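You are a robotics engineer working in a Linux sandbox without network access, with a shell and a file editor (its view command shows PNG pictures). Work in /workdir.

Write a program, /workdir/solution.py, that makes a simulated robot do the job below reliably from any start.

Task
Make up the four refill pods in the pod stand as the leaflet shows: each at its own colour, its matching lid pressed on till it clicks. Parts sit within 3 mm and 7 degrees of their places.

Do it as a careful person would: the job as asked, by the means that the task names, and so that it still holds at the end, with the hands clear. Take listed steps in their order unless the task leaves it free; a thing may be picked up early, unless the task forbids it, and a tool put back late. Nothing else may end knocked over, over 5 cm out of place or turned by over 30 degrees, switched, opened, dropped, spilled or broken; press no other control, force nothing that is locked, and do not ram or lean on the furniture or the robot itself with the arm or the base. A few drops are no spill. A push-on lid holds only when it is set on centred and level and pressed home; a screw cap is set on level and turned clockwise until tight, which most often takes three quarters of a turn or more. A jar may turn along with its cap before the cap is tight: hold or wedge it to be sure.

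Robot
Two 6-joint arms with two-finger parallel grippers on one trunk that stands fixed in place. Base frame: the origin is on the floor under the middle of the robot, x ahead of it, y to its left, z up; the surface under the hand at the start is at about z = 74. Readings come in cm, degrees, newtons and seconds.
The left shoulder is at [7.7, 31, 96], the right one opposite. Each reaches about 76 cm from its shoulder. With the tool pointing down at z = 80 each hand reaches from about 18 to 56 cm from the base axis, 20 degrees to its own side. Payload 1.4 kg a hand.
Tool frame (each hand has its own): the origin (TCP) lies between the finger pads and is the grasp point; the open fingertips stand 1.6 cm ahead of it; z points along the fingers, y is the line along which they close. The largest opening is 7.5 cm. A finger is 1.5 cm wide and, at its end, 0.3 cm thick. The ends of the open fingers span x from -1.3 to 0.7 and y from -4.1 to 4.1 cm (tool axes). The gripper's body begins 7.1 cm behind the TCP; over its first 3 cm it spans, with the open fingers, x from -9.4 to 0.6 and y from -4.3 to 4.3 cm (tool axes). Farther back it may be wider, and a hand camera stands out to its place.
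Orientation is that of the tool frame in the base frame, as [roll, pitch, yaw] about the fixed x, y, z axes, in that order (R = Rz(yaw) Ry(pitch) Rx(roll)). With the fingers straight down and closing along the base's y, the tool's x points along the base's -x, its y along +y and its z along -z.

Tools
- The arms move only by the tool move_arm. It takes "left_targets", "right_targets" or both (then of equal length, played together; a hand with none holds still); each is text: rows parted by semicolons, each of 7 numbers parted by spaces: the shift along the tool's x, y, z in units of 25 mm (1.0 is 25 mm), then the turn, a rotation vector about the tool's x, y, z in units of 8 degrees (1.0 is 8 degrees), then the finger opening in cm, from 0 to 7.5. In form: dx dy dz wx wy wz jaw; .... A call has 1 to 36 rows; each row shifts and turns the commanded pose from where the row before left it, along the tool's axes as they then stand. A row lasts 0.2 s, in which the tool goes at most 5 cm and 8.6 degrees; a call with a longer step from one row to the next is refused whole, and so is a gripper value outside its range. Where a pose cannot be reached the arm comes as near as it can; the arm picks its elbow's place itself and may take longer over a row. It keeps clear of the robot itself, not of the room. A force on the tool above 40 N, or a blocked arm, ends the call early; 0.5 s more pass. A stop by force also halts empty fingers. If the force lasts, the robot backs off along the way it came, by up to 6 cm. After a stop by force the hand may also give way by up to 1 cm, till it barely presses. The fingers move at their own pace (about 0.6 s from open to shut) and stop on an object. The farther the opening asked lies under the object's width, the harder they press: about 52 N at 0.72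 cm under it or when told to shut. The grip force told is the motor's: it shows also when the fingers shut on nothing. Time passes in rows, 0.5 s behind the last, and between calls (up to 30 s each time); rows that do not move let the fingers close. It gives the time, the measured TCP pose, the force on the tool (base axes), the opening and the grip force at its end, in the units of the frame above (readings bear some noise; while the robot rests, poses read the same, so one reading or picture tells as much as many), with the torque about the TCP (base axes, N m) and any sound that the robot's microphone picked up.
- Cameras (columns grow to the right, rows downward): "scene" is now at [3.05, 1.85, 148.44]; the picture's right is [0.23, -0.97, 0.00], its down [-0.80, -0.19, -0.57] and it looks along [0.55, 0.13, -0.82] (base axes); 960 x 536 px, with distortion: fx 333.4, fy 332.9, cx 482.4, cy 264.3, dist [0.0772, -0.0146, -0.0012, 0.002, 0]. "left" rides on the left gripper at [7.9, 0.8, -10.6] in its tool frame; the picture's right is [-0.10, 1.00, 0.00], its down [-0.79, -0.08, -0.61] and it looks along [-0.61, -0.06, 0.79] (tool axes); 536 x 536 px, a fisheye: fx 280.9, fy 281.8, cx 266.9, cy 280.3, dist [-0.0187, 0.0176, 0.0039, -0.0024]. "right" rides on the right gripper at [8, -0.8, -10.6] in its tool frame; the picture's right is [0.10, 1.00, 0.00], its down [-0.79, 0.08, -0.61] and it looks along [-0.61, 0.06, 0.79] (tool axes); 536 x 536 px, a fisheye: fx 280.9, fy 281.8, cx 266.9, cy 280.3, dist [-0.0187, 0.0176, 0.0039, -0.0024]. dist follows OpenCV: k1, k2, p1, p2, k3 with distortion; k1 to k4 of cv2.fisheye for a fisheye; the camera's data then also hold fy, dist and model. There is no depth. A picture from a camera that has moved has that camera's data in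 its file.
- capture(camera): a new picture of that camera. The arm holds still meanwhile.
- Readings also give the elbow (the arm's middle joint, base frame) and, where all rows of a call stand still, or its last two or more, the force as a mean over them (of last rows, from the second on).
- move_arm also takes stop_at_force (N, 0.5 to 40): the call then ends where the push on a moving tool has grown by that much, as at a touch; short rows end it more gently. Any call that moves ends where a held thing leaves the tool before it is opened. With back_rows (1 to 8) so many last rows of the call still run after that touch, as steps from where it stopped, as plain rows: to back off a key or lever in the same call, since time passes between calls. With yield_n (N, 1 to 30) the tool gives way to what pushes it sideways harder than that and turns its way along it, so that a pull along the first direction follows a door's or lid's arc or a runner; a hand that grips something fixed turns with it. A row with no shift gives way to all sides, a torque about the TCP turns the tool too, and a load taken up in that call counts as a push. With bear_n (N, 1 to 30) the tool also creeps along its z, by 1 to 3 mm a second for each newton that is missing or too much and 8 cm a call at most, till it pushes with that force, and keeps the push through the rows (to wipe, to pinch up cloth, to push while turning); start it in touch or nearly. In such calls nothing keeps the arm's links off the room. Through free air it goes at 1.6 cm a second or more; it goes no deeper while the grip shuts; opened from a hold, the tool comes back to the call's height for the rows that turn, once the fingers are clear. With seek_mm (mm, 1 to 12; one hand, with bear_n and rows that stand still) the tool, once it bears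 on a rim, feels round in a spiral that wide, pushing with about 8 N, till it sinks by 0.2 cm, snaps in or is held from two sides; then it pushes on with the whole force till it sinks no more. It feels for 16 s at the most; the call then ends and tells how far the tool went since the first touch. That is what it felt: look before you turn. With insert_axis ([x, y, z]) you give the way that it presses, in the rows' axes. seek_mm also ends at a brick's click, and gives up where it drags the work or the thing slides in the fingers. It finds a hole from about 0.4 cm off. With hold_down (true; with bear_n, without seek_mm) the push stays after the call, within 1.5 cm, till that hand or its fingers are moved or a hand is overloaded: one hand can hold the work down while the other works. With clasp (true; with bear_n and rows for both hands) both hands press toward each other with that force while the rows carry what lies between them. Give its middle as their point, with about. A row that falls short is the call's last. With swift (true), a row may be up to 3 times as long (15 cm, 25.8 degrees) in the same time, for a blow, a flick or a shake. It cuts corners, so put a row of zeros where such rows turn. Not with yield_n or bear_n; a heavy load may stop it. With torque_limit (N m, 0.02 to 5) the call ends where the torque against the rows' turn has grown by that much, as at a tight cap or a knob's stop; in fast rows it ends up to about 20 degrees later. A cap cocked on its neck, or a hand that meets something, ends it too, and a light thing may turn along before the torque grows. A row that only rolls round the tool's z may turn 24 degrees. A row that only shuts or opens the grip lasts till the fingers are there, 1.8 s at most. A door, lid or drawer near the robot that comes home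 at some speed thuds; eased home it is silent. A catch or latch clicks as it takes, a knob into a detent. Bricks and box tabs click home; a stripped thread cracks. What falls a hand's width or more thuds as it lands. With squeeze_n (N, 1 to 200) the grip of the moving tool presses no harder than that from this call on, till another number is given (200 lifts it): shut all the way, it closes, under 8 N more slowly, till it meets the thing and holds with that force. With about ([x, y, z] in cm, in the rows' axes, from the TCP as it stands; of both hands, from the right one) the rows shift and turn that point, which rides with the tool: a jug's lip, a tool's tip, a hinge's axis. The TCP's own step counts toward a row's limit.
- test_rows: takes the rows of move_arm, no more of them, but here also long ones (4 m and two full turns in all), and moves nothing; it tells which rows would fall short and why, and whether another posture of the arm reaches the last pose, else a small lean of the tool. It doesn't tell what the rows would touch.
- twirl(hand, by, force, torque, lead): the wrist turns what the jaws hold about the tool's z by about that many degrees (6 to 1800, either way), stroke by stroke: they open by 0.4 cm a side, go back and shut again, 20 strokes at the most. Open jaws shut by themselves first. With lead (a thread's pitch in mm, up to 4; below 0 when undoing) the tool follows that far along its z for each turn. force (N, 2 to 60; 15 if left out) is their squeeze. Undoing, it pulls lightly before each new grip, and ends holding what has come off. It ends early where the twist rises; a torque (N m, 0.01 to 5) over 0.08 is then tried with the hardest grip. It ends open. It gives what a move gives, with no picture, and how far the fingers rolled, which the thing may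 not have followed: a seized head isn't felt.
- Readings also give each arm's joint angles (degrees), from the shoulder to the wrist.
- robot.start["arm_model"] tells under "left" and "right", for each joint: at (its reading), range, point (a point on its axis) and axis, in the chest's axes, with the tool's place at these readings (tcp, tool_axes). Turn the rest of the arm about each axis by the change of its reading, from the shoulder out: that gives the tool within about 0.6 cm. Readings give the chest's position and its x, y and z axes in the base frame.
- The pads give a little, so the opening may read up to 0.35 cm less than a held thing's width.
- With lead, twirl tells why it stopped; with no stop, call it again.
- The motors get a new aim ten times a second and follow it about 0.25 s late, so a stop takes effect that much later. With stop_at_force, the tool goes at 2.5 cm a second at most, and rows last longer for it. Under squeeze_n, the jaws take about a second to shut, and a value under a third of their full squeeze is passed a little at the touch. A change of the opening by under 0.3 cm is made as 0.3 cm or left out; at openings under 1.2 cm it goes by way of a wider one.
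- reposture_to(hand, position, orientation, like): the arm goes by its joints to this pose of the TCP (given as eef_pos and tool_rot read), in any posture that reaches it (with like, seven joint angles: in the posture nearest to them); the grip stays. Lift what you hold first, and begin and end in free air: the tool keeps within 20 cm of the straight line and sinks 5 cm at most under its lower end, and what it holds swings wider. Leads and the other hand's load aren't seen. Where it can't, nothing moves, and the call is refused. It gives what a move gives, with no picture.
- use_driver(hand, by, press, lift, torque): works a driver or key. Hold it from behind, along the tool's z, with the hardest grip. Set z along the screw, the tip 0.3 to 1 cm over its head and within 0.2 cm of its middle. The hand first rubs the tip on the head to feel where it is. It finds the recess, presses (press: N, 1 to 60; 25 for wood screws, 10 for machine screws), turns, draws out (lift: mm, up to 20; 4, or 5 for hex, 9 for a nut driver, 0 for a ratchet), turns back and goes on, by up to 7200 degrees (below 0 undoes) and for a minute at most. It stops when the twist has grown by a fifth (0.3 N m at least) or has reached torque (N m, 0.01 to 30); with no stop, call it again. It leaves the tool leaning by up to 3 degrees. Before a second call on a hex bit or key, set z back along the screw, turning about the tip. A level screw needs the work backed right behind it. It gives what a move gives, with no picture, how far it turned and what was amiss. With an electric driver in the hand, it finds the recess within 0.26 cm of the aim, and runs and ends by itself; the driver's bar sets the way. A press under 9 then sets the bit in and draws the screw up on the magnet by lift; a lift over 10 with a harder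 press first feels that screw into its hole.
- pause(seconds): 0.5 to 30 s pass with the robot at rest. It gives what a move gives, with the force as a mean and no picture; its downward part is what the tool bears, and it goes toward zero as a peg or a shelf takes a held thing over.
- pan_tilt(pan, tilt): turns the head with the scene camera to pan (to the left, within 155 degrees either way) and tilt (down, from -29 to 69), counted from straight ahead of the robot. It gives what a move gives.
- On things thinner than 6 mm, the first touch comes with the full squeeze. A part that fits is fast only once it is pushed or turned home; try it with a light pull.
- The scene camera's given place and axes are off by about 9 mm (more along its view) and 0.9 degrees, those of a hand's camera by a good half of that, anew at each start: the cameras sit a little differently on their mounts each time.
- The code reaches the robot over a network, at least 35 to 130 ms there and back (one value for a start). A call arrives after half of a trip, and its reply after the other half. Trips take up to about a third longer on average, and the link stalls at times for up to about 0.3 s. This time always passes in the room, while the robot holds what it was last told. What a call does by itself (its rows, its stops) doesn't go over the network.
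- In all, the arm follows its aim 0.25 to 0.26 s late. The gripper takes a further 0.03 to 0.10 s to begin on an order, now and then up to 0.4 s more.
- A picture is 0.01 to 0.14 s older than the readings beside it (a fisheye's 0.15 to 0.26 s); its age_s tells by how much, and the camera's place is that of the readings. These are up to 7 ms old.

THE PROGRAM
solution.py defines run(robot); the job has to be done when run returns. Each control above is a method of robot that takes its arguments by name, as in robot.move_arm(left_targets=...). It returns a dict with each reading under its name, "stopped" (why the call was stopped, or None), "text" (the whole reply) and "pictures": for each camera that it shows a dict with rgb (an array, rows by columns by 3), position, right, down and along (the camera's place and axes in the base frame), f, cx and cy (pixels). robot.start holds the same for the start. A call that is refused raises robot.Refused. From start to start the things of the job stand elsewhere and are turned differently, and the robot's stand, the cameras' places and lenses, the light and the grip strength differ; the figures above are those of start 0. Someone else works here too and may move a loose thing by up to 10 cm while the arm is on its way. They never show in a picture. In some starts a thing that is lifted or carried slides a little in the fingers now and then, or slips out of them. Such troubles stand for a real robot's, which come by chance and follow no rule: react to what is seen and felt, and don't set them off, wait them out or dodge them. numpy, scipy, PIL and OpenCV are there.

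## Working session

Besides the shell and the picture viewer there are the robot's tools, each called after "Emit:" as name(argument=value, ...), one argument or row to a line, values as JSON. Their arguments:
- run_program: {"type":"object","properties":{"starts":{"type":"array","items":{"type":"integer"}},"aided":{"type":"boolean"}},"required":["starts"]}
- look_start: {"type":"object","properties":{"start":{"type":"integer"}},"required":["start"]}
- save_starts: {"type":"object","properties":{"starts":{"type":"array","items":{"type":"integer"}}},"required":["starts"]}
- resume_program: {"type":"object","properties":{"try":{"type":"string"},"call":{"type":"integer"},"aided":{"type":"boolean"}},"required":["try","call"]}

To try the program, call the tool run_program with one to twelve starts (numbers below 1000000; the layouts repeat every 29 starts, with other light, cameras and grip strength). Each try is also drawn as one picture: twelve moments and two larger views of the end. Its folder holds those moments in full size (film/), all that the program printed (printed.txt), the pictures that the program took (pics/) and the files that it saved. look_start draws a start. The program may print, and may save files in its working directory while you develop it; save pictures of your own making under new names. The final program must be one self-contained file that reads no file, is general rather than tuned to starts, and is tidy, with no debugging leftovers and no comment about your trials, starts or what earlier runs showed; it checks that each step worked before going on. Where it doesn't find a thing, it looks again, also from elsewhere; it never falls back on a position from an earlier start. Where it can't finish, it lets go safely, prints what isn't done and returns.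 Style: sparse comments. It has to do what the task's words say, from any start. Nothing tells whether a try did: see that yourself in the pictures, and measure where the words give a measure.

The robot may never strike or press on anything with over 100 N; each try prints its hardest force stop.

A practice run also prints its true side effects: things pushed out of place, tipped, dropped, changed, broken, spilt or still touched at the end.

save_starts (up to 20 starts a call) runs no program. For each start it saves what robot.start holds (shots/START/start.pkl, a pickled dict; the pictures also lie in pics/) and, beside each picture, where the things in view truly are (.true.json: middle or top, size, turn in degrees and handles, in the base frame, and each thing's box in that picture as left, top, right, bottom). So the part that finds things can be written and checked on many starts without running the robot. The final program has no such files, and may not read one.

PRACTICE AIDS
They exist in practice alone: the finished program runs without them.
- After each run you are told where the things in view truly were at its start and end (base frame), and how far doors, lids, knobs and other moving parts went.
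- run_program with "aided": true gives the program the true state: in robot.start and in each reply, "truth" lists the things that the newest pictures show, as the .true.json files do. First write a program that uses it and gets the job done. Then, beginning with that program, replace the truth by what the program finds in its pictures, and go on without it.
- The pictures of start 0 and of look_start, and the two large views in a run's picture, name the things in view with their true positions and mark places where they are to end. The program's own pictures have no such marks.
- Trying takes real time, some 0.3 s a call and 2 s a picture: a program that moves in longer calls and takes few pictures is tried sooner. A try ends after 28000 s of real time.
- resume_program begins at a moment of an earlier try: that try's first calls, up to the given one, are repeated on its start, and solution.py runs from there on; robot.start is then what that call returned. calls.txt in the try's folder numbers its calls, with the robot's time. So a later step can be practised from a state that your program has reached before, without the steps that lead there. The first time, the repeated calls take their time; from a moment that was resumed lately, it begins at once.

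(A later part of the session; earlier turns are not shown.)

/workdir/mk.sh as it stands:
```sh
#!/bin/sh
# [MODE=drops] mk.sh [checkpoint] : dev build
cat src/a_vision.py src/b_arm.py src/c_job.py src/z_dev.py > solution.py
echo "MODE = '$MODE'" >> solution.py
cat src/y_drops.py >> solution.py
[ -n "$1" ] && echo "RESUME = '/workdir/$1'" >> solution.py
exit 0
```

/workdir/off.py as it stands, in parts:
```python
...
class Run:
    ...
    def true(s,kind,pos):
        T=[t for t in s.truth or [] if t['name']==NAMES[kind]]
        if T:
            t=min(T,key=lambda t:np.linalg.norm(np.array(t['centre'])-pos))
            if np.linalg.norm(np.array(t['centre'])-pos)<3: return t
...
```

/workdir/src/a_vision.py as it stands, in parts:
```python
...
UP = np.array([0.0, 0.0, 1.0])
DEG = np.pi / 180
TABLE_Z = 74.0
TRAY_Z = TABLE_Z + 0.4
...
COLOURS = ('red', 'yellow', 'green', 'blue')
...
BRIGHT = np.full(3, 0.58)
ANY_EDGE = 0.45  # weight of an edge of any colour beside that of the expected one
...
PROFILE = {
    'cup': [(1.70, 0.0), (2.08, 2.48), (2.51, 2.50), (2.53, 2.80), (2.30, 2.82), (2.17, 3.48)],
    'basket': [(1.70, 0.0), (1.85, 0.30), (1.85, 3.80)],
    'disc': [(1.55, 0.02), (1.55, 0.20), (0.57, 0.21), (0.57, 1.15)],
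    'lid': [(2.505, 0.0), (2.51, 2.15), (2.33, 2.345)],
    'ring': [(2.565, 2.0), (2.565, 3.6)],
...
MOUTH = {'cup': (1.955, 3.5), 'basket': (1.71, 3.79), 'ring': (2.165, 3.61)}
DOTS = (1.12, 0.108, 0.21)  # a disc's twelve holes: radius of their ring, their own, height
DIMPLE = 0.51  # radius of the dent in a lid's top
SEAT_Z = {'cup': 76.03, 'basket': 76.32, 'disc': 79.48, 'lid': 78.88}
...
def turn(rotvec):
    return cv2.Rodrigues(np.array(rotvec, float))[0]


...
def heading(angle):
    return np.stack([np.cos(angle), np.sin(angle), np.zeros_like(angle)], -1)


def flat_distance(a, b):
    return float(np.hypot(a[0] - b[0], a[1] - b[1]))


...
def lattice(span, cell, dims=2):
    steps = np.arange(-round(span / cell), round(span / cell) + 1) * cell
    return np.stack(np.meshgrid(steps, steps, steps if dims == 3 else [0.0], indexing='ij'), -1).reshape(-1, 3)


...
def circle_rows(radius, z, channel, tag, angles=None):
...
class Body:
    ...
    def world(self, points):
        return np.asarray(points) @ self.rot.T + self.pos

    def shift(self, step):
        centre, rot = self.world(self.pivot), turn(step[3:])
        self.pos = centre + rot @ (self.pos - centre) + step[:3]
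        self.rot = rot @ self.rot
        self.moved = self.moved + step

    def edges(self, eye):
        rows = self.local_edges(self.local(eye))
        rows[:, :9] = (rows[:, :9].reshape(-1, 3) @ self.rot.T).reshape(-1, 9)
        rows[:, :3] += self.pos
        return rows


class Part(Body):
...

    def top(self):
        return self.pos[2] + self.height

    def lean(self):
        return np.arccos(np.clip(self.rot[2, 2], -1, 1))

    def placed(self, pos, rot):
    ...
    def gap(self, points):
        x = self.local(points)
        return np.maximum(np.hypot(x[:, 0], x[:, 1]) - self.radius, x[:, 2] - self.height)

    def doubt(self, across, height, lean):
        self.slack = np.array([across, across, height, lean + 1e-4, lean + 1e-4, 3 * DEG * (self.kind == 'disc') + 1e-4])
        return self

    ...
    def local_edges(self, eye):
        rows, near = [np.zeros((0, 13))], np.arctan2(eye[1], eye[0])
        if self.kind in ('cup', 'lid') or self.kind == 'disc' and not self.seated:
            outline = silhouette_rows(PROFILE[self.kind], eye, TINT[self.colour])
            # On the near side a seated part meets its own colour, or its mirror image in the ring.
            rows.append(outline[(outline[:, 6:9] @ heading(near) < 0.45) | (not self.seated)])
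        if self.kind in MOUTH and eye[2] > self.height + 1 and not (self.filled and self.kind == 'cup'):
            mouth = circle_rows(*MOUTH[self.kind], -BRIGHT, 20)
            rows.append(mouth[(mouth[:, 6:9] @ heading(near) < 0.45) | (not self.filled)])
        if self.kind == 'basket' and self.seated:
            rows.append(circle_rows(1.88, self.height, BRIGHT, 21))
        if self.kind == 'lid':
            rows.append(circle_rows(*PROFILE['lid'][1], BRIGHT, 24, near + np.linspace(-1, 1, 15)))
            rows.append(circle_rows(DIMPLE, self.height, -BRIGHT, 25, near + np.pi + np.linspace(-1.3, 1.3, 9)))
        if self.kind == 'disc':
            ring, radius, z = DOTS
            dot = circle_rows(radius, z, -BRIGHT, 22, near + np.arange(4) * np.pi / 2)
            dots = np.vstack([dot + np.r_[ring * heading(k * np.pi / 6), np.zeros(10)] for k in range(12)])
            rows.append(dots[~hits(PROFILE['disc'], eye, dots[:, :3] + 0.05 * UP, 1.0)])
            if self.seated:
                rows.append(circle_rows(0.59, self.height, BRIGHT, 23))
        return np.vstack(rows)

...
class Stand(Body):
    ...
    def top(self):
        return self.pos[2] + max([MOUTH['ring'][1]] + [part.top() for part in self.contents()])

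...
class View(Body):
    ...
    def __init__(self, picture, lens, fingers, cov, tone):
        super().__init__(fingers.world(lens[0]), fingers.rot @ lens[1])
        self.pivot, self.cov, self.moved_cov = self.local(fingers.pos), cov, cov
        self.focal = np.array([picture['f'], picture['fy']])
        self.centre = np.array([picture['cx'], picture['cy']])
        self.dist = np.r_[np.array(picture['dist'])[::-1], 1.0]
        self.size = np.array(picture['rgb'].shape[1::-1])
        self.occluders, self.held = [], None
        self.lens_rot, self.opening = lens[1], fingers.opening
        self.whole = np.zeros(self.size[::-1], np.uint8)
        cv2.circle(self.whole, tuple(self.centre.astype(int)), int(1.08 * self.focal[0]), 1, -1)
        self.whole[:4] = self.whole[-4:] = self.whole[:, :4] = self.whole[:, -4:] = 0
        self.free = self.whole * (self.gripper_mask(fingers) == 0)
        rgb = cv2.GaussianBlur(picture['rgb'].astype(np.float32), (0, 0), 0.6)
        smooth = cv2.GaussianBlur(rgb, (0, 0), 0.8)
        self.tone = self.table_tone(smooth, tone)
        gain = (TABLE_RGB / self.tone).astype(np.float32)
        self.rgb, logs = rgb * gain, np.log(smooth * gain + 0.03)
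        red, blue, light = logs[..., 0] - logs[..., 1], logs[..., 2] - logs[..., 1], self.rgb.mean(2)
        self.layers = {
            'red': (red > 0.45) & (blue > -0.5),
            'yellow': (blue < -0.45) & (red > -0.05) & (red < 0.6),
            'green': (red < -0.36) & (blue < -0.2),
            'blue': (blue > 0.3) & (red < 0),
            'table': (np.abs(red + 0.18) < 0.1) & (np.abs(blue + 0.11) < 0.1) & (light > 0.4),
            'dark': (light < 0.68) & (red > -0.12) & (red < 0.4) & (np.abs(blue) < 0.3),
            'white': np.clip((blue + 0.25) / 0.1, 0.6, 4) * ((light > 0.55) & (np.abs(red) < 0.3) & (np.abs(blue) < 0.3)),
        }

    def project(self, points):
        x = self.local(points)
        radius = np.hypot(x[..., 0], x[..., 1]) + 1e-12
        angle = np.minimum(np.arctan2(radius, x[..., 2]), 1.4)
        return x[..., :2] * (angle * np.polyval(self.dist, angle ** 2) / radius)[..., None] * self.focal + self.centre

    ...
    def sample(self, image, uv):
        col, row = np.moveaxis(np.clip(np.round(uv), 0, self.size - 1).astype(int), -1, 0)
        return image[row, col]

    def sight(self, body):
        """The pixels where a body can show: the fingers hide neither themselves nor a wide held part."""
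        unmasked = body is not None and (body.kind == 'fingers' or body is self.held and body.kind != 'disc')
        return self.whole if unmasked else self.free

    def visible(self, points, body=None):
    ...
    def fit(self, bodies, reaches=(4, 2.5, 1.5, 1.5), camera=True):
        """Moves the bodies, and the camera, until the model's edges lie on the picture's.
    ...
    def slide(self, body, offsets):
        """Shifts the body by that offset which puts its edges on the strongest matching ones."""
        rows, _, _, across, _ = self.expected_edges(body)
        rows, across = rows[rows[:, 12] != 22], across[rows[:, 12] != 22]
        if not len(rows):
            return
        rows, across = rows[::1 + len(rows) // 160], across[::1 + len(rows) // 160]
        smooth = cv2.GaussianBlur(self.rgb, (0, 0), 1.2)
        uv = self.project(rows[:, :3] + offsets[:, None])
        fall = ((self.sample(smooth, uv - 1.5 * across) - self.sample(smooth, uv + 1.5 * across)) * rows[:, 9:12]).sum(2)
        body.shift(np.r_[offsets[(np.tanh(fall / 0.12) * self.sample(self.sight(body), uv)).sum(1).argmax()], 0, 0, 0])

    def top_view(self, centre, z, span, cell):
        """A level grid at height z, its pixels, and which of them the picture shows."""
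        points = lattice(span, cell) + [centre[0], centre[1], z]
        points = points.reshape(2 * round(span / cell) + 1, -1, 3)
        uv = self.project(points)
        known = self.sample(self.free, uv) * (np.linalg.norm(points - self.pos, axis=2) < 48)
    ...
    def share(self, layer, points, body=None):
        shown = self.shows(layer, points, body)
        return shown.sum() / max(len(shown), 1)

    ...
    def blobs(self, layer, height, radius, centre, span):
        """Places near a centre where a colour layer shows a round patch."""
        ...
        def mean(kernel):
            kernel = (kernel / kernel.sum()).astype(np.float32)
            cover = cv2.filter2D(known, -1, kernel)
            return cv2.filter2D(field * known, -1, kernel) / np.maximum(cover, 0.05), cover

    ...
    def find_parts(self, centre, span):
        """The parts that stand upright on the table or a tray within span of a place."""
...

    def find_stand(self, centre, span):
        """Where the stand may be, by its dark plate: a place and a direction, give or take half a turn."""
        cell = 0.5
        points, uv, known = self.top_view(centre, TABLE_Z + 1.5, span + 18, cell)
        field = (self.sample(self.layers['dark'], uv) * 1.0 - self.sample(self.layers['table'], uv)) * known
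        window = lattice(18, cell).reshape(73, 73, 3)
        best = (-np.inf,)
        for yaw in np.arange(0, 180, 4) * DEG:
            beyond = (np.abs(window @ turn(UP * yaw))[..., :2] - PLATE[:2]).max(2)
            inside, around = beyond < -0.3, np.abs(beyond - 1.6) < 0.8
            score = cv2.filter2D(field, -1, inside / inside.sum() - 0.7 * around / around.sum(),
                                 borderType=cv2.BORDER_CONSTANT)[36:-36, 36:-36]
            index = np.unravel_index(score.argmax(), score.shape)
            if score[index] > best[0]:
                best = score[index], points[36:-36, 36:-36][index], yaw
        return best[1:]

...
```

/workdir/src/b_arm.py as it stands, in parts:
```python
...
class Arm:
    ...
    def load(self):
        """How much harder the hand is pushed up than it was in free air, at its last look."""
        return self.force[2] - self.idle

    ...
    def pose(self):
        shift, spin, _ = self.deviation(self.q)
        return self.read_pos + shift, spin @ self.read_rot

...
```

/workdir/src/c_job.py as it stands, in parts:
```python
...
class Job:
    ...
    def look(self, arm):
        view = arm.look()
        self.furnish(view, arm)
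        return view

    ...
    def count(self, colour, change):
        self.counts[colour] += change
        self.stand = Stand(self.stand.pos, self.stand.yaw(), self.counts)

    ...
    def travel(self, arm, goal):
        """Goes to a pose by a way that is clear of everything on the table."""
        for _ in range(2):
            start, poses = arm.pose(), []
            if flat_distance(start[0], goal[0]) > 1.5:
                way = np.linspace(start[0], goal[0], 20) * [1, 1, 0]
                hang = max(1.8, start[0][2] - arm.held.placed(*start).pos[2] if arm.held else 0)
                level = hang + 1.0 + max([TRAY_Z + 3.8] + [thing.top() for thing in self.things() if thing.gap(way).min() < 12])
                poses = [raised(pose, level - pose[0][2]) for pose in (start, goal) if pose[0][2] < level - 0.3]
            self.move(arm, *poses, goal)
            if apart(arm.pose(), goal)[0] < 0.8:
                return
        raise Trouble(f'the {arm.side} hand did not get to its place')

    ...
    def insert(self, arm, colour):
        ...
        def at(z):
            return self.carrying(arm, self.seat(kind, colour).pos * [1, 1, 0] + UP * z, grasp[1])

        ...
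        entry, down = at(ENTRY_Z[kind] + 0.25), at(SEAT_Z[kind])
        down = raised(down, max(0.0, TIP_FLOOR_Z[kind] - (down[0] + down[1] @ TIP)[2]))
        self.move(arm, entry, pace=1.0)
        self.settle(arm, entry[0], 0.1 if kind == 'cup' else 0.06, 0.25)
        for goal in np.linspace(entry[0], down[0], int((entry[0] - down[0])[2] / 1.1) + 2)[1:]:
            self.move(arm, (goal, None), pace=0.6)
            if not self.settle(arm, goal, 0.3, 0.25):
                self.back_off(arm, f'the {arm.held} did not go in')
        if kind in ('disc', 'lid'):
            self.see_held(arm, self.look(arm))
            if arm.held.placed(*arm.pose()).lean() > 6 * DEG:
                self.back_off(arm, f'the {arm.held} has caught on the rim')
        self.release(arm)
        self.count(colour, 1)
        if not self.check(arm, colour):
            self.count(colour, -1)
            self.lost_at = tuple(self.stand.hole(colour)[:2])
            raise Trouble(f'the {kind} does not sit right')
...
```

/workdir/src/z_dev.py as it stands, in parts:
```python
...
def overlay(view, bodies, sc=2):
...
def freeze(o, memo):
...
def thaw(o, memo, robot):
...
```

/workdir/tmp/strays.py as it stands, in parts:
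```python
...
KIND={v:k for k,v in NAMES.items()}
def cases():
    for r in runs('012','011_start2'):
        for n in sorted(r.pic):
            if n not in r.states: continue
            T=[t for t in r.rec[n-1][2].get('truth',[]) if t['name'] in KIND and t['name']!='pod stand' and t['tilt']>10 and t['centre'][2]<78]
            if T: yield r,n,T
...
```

View /workdir/tmp/a.png

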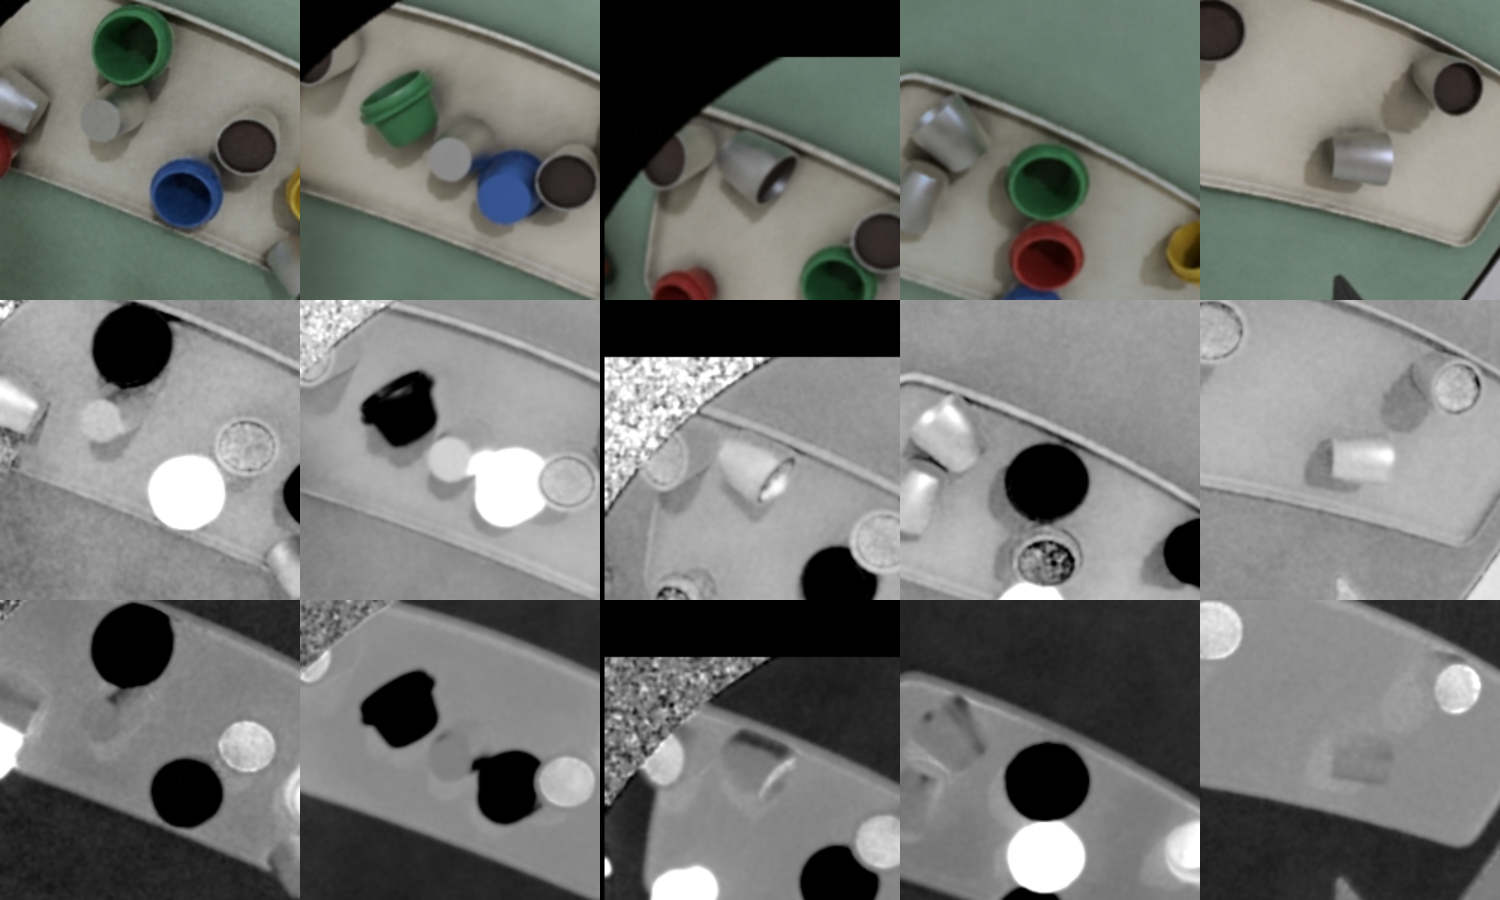

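```bash
cd /workdir && cp -r src src_013 && python - <<'E'
s=open('src/a_vision.py').read()
def rep(a,b):
    global s
    assert s.count(a)==1,(s.count(a),a)
    s=s.replace(a,b)
rep("'basket': [(1.70, 0.0), (1.85, 0.30), (1.85, 3.80)],","'basket': [(1.40, 0.0), (1.85, 3.80)],")
rep("""DIMPLE = ""","""LYING = {'cup': 73 * DEG, 'basket': 83 * DEG, 'disc': 136 * DEG, 'lid': 90 * DEG}  # lean of a part on its side
DIMPLE = """)
rep("""    def top(self):
        return self.pos[2] + self.height

    def lean(self):
        return np.arccos(np.clip(self.rot[2, 2], -1, 1))
""","""    def top(self, sign=1):
        \"\"\"The height of the highest point, or with sign -1 of the lowest.\"\"\"
        heights = np.array(PROFILE[self.kind]) @ [np.sin(self.lean()), sign * np.cos(self.lean())]
        return self.pos[2] + sign * heights.max()

    def middle(self):
        return self.world(UP * self.height / 2)

    def lean(self):
        return np.arccos(np.clip(self.rot[2, 2], -1, 1))

    def tipped(self):
        return self.lean() > 25 * DEG
""")
rep("""        return np.maximum(np.hypot(x[:, 0], x[:, 1]) - self.radius, x[:, 2] - self.height)
""","""        return np.maximum(np.hypot(x[:, 0], x[:, 1]) - self.radius, np.abs(x[:, 2] - self.height / 2) - self.height / 2)
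""")
rep("""        self.slack = np.array([across, across, height, lean + 1e-4, lean + 1e-4, 3 * DEG * (self.kind == 'disc') + 1e-4])
""","""        spin = lean if self.tipped() else 3 * DEG * (self.kind == 'disc')
        self.slack = np.array([across, across, height, lean, lean, spin]) + 1e-4
""")
rep("""        if self.kind in ('cup', 'lid') or self.kind == 'disc' and not self.seated:
""","""        if self.colour or self.tipped() or self.kind == 'disc' and not self.seated:
""")
rep("""        if self.kind in MOUTH and eye[2] > self.height + 1 and not (self.filled and self.kind == 'cup'):
""","""        if eye[2] < -1:
            rows.append(circle_rows(*PROFILE[self.kind][0], -BRIGHT if self.kind == 'lid' else BRIGHT, 26))
        if eye[2] < self.height + 1:
            return np.vstack(rows)
        if self.kind in MOUTH and not (self.filled and self.kind == 'cup'):
""")
rep("""        \"\"\"Shifts the body by that offset which puts its edges on the strongest matching ones.\"\"\"""",
"""        \"\"\"Shifts the body by that offset which puts its edges on the strongest matching ones, and rates it.\"\"\"""")
rep("""        if not len(rows):
            return
""","""        if not len(rows):
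            return 0.0
""")
rep("""        smooth = cv2.GaussianBlur(self.rgb, (0, 0), 1.2)
        uv = self.project(rows[:, :3] + offsets[:, None])
        fall = ((self.sample(smooth, uv - 1.5 * across) - self.sample(smooth, uv + 1.5 * across)) * rows[:, 9:12]).sum(2)
        body.shift(np.r_[offsets[(np.tanh(fall / 0.12) * self.sample(self.sight(body), uv)).sum(1).argmax()], 0, 0, 0])
""","""        uv = self.project(rows[:, :3] + offsets[:, None])
        change = self.sample(self.soft, uv - 1.5 * across) - self.sample(self.soft, uv + 1.5 * across)
        fall = (change * rows[:, 9:12]).sum(2)
        if body.kind == 'basket' and body.tipped():
            fall = 0.5 * fall + ANY_EDGE * np.linalg.norm(change, axis=2)
        score = (np.tanh(fall / 0.12) * self.sample(self.sight(body), uv)).mean(1)
        body.shift(np.r_[offsets[score.argmax()], 0, 0, 0])
        return score.max()
""")
rep("""        red, blue, light = logs""","""        self.soft = cv2.GaussianBlur(self.rgb, (0, 0), 1.2)
        red, blue, light = logs""")
rep("""    def find_stand(self, centre, span):
""","""    def find_fallen(self, kind, colour, centre, span):
        \"\"\"A part that has fallen and may rest in any way, or None.\"\"\"
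        peaks = self.blobs(colour or 'white', 0.8 if kind == 'disc' else 2.6, 1.5, centre, span)
        fits = [self.match_fallen(kind, colour, peak) for peak in peaks if self.visible(peak[None])[0]]
        return max(filter(None, fits), key=lambda part: part.match, default=None)

    def match_fallen(self, kind, colour, near):
        bare = self.share('table', circle_rows(3.0, 0, UP, 0)[:, :3] + [near[0], near[1], TABLE_Z]) > 0.5
        guesses = []
        for lean in (0, 50 * DEG, LYING[kind], 150 * DEG, np.pi):
            for angle in np.linspace(0, 2 * np.pi, int(16 * np.sin(lean)) + 1, endpoint=False):
                part = Part(kind, colour, [0, 0, 0], turn(lean * heading(angle)))
                part.pivot, rest = UP * part.height / 2, (TABLE_Z if bare else TRAY_Z) - part.top(-1)
                ray = near - self.pos
                part.pos = self.pos + ray * (rest + part.top() - 0.6 - self.pos[2]) / ray[2] - part.middle()
                part.pos[2] = rest
                guesses.append((self.slide(part.doubt(1.5, 0.25, 12 * DEG), lattice(1.5, 0.15)), part))
        fits = []
        for _, part in sorted(guesses, key=lambda guess: -guess[0])[:8]:
            self.fit([part], (3, 2.5, 1.5, 1.5), camera=False)
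            if part.seen > 0.6 * len(part.edges(self.pos)):
                fits.append((part.match + self.slide(part, np.zeros((1, 3))), part))
        self.fits = fits
        return max(fits, key=lambda fit: fit[0], default=(0, None))[1]

    def find_stand(self, centre, span):
""")
open('src/a_vision.py','w').write(s)
s=open('src/c_job.py').read()
rep("way = np.linspace(start[0], goal[0], 20) * [1, 1, 0]","way = np.linspace(start[0], goal[0], 20) * [1, 1, 0] + UP * TRAY_Z")
rep("""        if kind in ('disc', 'lid'):
            self.see_held""","""        if kind == 'lid':
            self.see_held""")
open('src/c_job.py','w').write(s)
E
./mk.sh; cat > tmp/t33.py <<'E'
import sys,time; sys.path.insert(0,'/workdir'); sys.path.insert(0,'/workdir/tmp')
from strays import *
ims=[];last={}
want=sys.argv[1]
for r,n,T in cases():
    T=[t for t in T if KIND[t['name']]==want]
    if not T: continue
    job,arm=r.at(n)
    if arm.held: continue
    v=job.look(arm)
    allT=[t for t in r.truth if t['name'] in KIND and t['name']!='pod stand']
    up=v.find_parts(arm.pose()[0],20)
    v.occluders=[job.stand]+up
    if up: v.fit(up,(2.5,1.5,1.5))
    off=[np.array(r.true(p.kind,p.middle())['centre'])-p.middle() for p in up if r.true(p.kind,p.middle()) and r.true(p.kind,p.middle())['tilt']<5]
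    off=np.median(off,0)*[1,1,0] if off else np.zeros(3)
    for t in T:
        c=np.array(t['centre'])-off; key=(r.name,round(c[0]/2),round(c[1]/2))
        if np.linalg.norm(c-v.pos)>36 or v.sample(v.free,v.project(c+lattice(2,2))).min()==0: continue
        last[key]=last.get(key,0)+1
        if last[key]>4: continue
        false=[(str(p),round(p.match,2)) for p in up if flat_distance(p.middle(),c)<2.5]
        v.occluders=[job.stand]+[p for p in up if flat_distance(p.middle(),c)>=2.5]
        col=max(COLOURS,key=lambda k:v.share(k,c+lattice(1.5,.3))) if want in('cup','lid') else None
        t0=time.time(); p=v.find_fallen(want,col,c,3); dt=time.time()-t0
        if p is None: print(r.name[-2:],n,'t',t['tilt'],'NONE',false)
        else:
            sc=sorted([(round(s,2),int(q.lean()/DEG),int(np.arctan2(q.rot[1,2],q.rot[0,2])/DEG)) for s,q in v.fits])[::-1]
            alt=[x for x in sc if abs(x[1]-sc[0][1])>30 or 30<x[1]<150 and abs((x[2]-sc[0][2]+180)%360-180)>40][:1]
            print(len(ims),r.name[-2:],n,'t',t['tilt'],'yaw',t['yaw'],'err',(p.middle()-c).round(1),'m%.2f'%p.match,sc[0],alt,'%.1fs'%dt,false or '')
        im=cv2.copyMakeBorder(overlay(v,[p] if p else [],3),200,200,200,200,0); x,y=(v.project(c)*3).astype(int)+200
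        im=cv2.resize(im[y-120:y+120,x-120:x+120],(200,200),interpolation=cv2.INTER_AREA); cv2.putText(im,str(len(ims)),(3,15),0,.55,(255,255,255),2); ims.append(im)
while len(ims)%8: ims.append(ims[0]*0)
cv2.imwrite('/workdir/tmp/a.png',np.vstack([np.hstack(ims[i:i+8]) for i in range(0,len(ims),8)]))
E
python tmp/t33.py basket
```

```text
Still running in the background as job /tmp/bash_jobs.1000/d97259ae093c (pid 5187).
```

View /workdir/tmp/a.png

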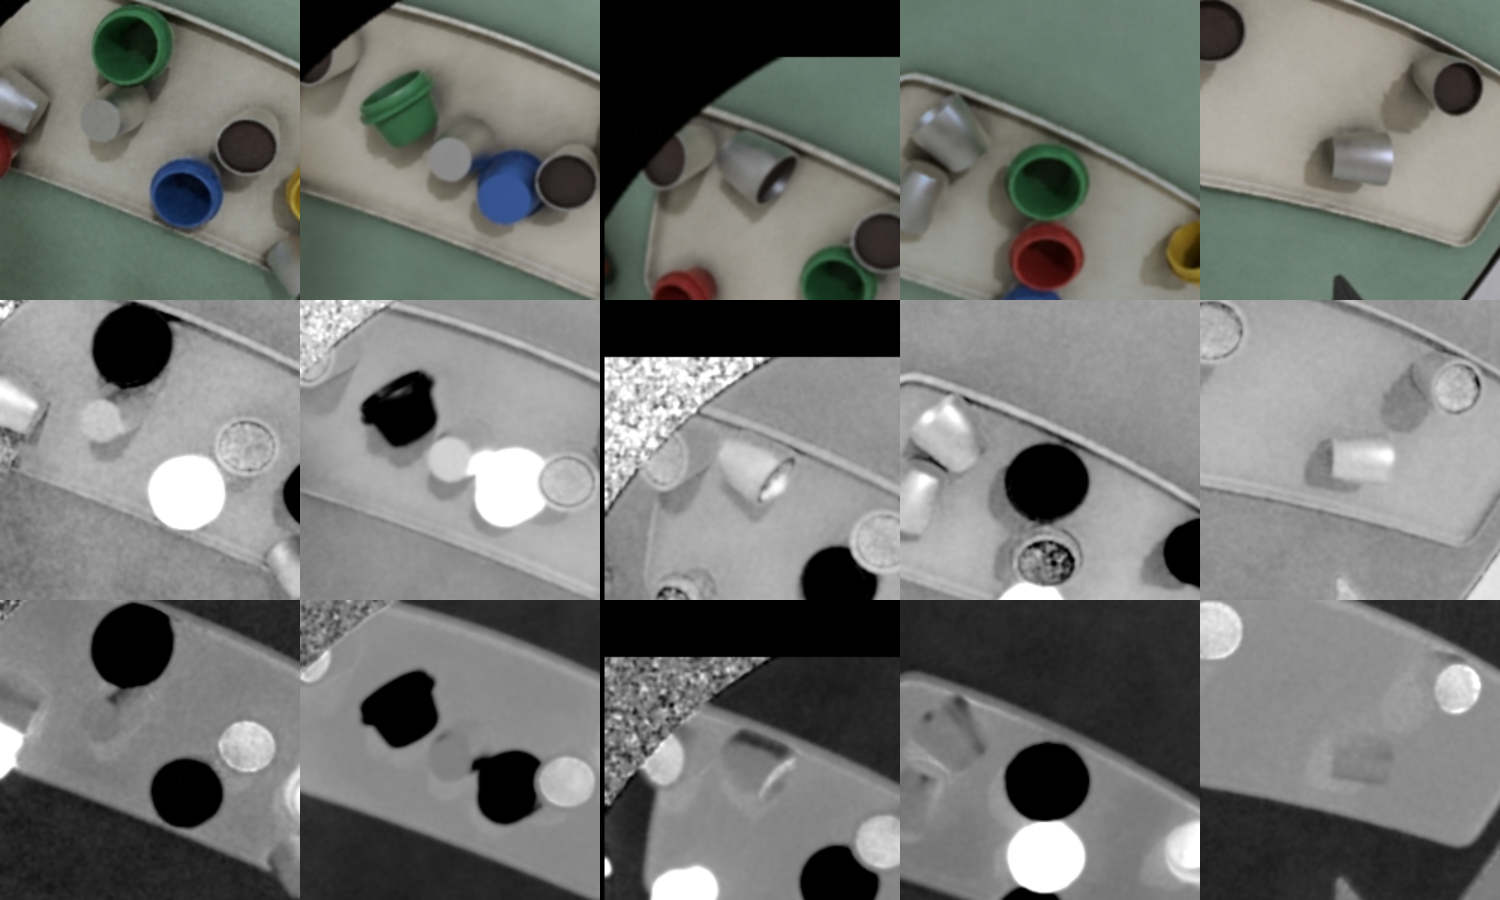

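```bash
cat /tmp/bash_jobs.1000/d97259ae093c/stdout /tmp/bash_jobs.1000/d97259ae093c/stderr | tail -50; top -bn1 | head -12
```

```text
top - 14:09:43 up  4:54,  0 users,  load average: 1.32, 1.13, 0.93
Tasks: 83 total, 3 running, 80 sleep, 0 d-sleep, 0 stopped, 0 zombie
%Cpu(s): 44.7 us,  4.3 sy,  0.0 ni, 34.0 id,  0.0 wa,  0.0 hi,  0.0 si, 17.0 st 
MiB Mem :   3984.7 total,   3330.8 free,    511.2 used,    372.4 buff/cache     
MiB Swap:      0.0 total,      0.0 free,      0.0 used.   3473.5 avail Mem 

  PID USER      PR  NI    VIRT    RES    SHR S  %CPU  %MEM     TIME+ COMMAND
 5195 agent     20   0  677716 222848  52108 R  86.9   5.5  10:58.72 python3.13
    1 root      10 -10   68168  13992   9988 S   4.6   0.3   2:04.21 process_a+
  444 root      20   0   32800  15708   5540 S   4.6   0.4   4:44.89 python3.13
    2 root      20   0       0      0      0 S   0.0   0.0   0:00.01 kthreadd
    3 root      20   0       0      0      0 S   0.0   0.0   0:00.00 pool_work+
```

```bash
kill -- -$(cat /tmp/bash_jobs.1000/d97259ae093c/pid); cd /workdir && export OMP_NUM_THREADS=1 OPENBLAS_NUM_THREADS=1 && cat > tmp/t34.py <<'E'
"""cache of stray cases: run name, n, truth entry, centre in own frame, upright parts, camera pose"""
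import sys,time; sys.path.insert(0,'/workdir'); sys.path.insert(0,'/workdir/tmp')
from strays import *
last={};out=[]
for r,n,T in cases():
    job,arm=r.at(n)
    if arm.held: continue
    key=lambda t:(r.name,t['name'],round(t['centre'][0]/2),round(t['centre'][1]/2))
    T=[t for t in T if last.get(key(t),0)<4 and flat_distance(t['centre'],arm.pose()[0])<20]
    if not T: continue
    v=job.look(arm)
    T=[t for t in T if np.linalg.norm(t['centre']-v.pos)<36 and v.sample(v.free,v.project(t['centre']+lattice(2,2))).min()>0]
    if not T: continue
    up=v.find_parts(arm.pose()[0],20)
    v.occluders=[job.stand]+up
    if up: v.fit(up,(2.5,1.5,1.5))
    off=[np.array(r.true(p.kind,p.middle())['centre'])-p.middle() for p in up if r.true(p.kind,p.middle()) and r.true(p.kind,p.middle())['tilt']<5]
    off=np.median(off,0)*[1,1,0] if off else np.zeros(3)
    for t in T:
        last[key(t)]=last.get(key(t),0)+1
        out.append((r.name,n,t,np.array(t['centre'])-off,freeze(up,{}),v.pos,v.rot))
pickle.dump(out,open('/workdir/tmp/strays.pkl','wb')); print(len(out))
E
time python tmp/t34.py
cat > tmp/t33.py <<'E'
import sys,time; sys.path.insert(0,'/workdir'); sys.path.insert(0,'/workdir/tmp')
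from strays import *
ims=[];R={}
for name,n,t,c,up,vp,vr in pickle.load(open('/workdir/tmp/strays.pkl','rb')):
    want=KIND[t['name']]
    if want not in sys.argv[1:]: continue
    r=R.get(name) or R.setdefault(name,Run(name)); job,arm=r.at(n); v=job.look(arm); v.pos,v.rot=vp,vr; up=thaw(up,{},None)
    false=[(str(p),round(float(p.match),2)) for p in up if flat_distance(p.middle(),c)<2.5]
    v.occluders=[job.stand]+[p for p in up if flat_distance(p.middle(),c)>=2.5]
    col=max(COLOURS,key=lambda k:v.share(k,c+lattice(1.5,.3))) if want in('cup','lid') else None
    t0=time.time(); p=v.find_fallen(want,col,c,3); dt=time.time()-t0
    if p is None: print(len(ims),r.name[-2:],n,'t',t['tilt'],'NONE',false)
    else:
        sc=sorted([(round(float(s),2),int(q.lean()/DEG),int(np.arctan2(q.rot[1,2],q.rot[0,2])/DEG)) for s,q in v.fits])[::-1]
        alt=[x for x in sc if abs(x[1]-sc[0][1])>30 or 30<x[1]<150 and abs((x[2]-sc[0][2]+180)%360-180)>40][:1]
        print(len(ims),r.name[-2:],n,'t',t['tilt'],'e%.1f'%np.linalg.norm(p.middle()-c),'m%.2f'%p.match,sc[0],*alt,false or '',flush=True)
    im=cv2.copyMakeBorder(overlay(v,[p] if p else [],3),200,200,200,200,0); x,y=(v.project(c)*3).astype(int)+200
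    im=cv2.resize(im[y-120:y+120,x-120:x+120],(180,180),interpolation=cv2.INTER_AREA); cv2.putText(im,str(len(ims)),(3,15),0,.55,(255,255,255),2); ims.append(im)
print(dt)
while len(ims)%9: ims.append(ims[0]*0)
cv2.imwrite('/workdir/tmp/a.png',np.vstack([np.hstack(ims[i:i+9]) for i in range(0,len(ims),9)]))
E
timeout 300 python tmp/t33.py basket
```

```text
64
0 20 25 t 83 e1.4 m0.57 (1.28, 152, 4) (1.17, 82, -114) 
1 20 28 t 83 e0.6 m0.58 (1.34, 80, -117) (1.06, 85, 96) 
2 20 31 t 83 e1.0 m0.46 (1.21, 150, -4) (1.15, 87, -113) 
3 20 39 t 83 e0.9 m0.55 (1.41, 154, 0) (1.4, 75, -115) 
4 20 39 t 180 e1.1 m0.70 (1.41, 167, 25) (1.01, 12, 61) 
5 20 42 t 180 e0.3 m0.65 (1.45, 179, -1) (1.43, 147, -45) 
6 20 50 t 180 e0.6 m0.88 (1.73, 179, -31) (1.22, 148, -48) 
7 20 53 t 180 e0.3 m0.64 (1.3, 177, -44) (0.91, 149, 56) 
8 20 75 t 53 e0.2 m0.51 (1.15, 52, 79) (1.12, 150, 3) 
9 20 86 t 53 e0.5 m0.56 (1.12, 151, 9) (1.11, 140, -54) 
10 20 89 t 53 e0.3 m0.71 (1.39, 151, 0) (1.23, 146, -94) 
11 20 92 t 53 e0.7 m0.52 (1.21, 52, 79) (1.04, 87, 179) 
12 22 28 t 146 e0.2 m0.66 (1.4, 147, 111) (1.08, 136, -5) 
13 22 40 t 180 e1.1 m0.61 (1.3, 148, 2) (1.02, 114, 23) 
14 22 43 t 180 e2.7 m0.41 (1.11, 5, -18) (1.04, 177, -47) 
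15 22 51 t 180 e0.4 m0.63 (1.18, 15, -69) (0.87, 141, 84) 
16 23 28 t 83 e0.7 m0.50 (1.25, 155, -103) (1.18, 85, -14) 
17 23 31 t 83 e0.9 m0.44 (1.03, 85, -88) (1.0, 79, -6) 
18 23 40 t 83 e0.7 m0.51 (1.27, 148, -82) (1.09, 144, 53) 
19 23 43 t 83 e0.3 m0.69 (1.51, 84, 83) (1.36, 147, 86) 
20 23 62 t 83 e0.5 m0.49 (1.27, 18, 35) (1.26, 149, -89) 
21 23 73 t 83 e1.1 m0.45 (1.16, 153, -90) (1.07, 87, -86) 
22 23 90 t 83 e1.1 m0.55 (1.22, 84, -87) (1.21, 150, -36) 
23 23 93 t 83 e1.0 m0.47 (1.18, 85, -5) (1.11, 150, -52) 
24 24 17 t 83 e0.3 m0.50 (1.19, 83, -123) (1.04, 78, 0) 
25 24 20 t 83 e0.3 m0.77 (1.54, 78, -126) (1.15, 153, 13) 
26 24 28 t 83 NONE []
27 24 28 t 83 NONE []
28 24 31 t 83 e1.0 m0.51 (1.22, 7, -67) (0.98, 150, -88) 
29 24 39 t 83 e4.6 m0.50 (1.16, 150, -42) (0.88, 6, 153) 
30 24 39 t 83 e1.3 m0.48 (1.14, 150, -42) (1.14, 88, -48) 
31 24 50 t 83 e0.2 m0.77 (1.6, 82, 20) (1.26, 147, 53) 
32 24 50 t 83 e1.4 m0.32 (1.04, 6, 162) (1.01, 146, -105) 
33 24 50 t 83 e0.5 m0.47 (1.11, 173, 130) (1.1, 147, -46) 
34 24 53 t 83 e0.6 m0.44 (1.04, 151, -89) (0.94, 145, -2) 
35 24 53 t 83 e0.3 m0.61 (1.3, 84, -20) (0.94, 148, -93) 
36 24 61 t 83 e4.9 m0.50 (1.14, 145, -77) (1.01, 149, -145) 
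37 24 61 t 83 e0.2 m0.65 (1.02, 57, -35) (0.99, 158, 6) 
38 24 64 t 83 e0.3 m0.51 (1.25, 77, 19) (1.21, 153, 129) 
39 24 72 t 83 e1.0 m0.58 (1.46, 145, 43) (1.33, 79, 20) 
40 t2 85 t 83 e0.4 m0.56 (1.16, 76, 109) (0.98, 50, -116) 
41 t2 87 t 83 e0.3 m0.43 (0.98, 81, -117) (0.94, 85, -68) 
42 t2 119 t 83 e0.6 m0.57 (1.16, 83, 106) (0.86, 48, -172) 
43 t2 133 t 83 e1.0 m0.50 (1.27, 80, 104) (0.9, 6, -145) 
2.06874942779541
real	2m41.232s
user	2m30.506s
sys	0m1.035s
```

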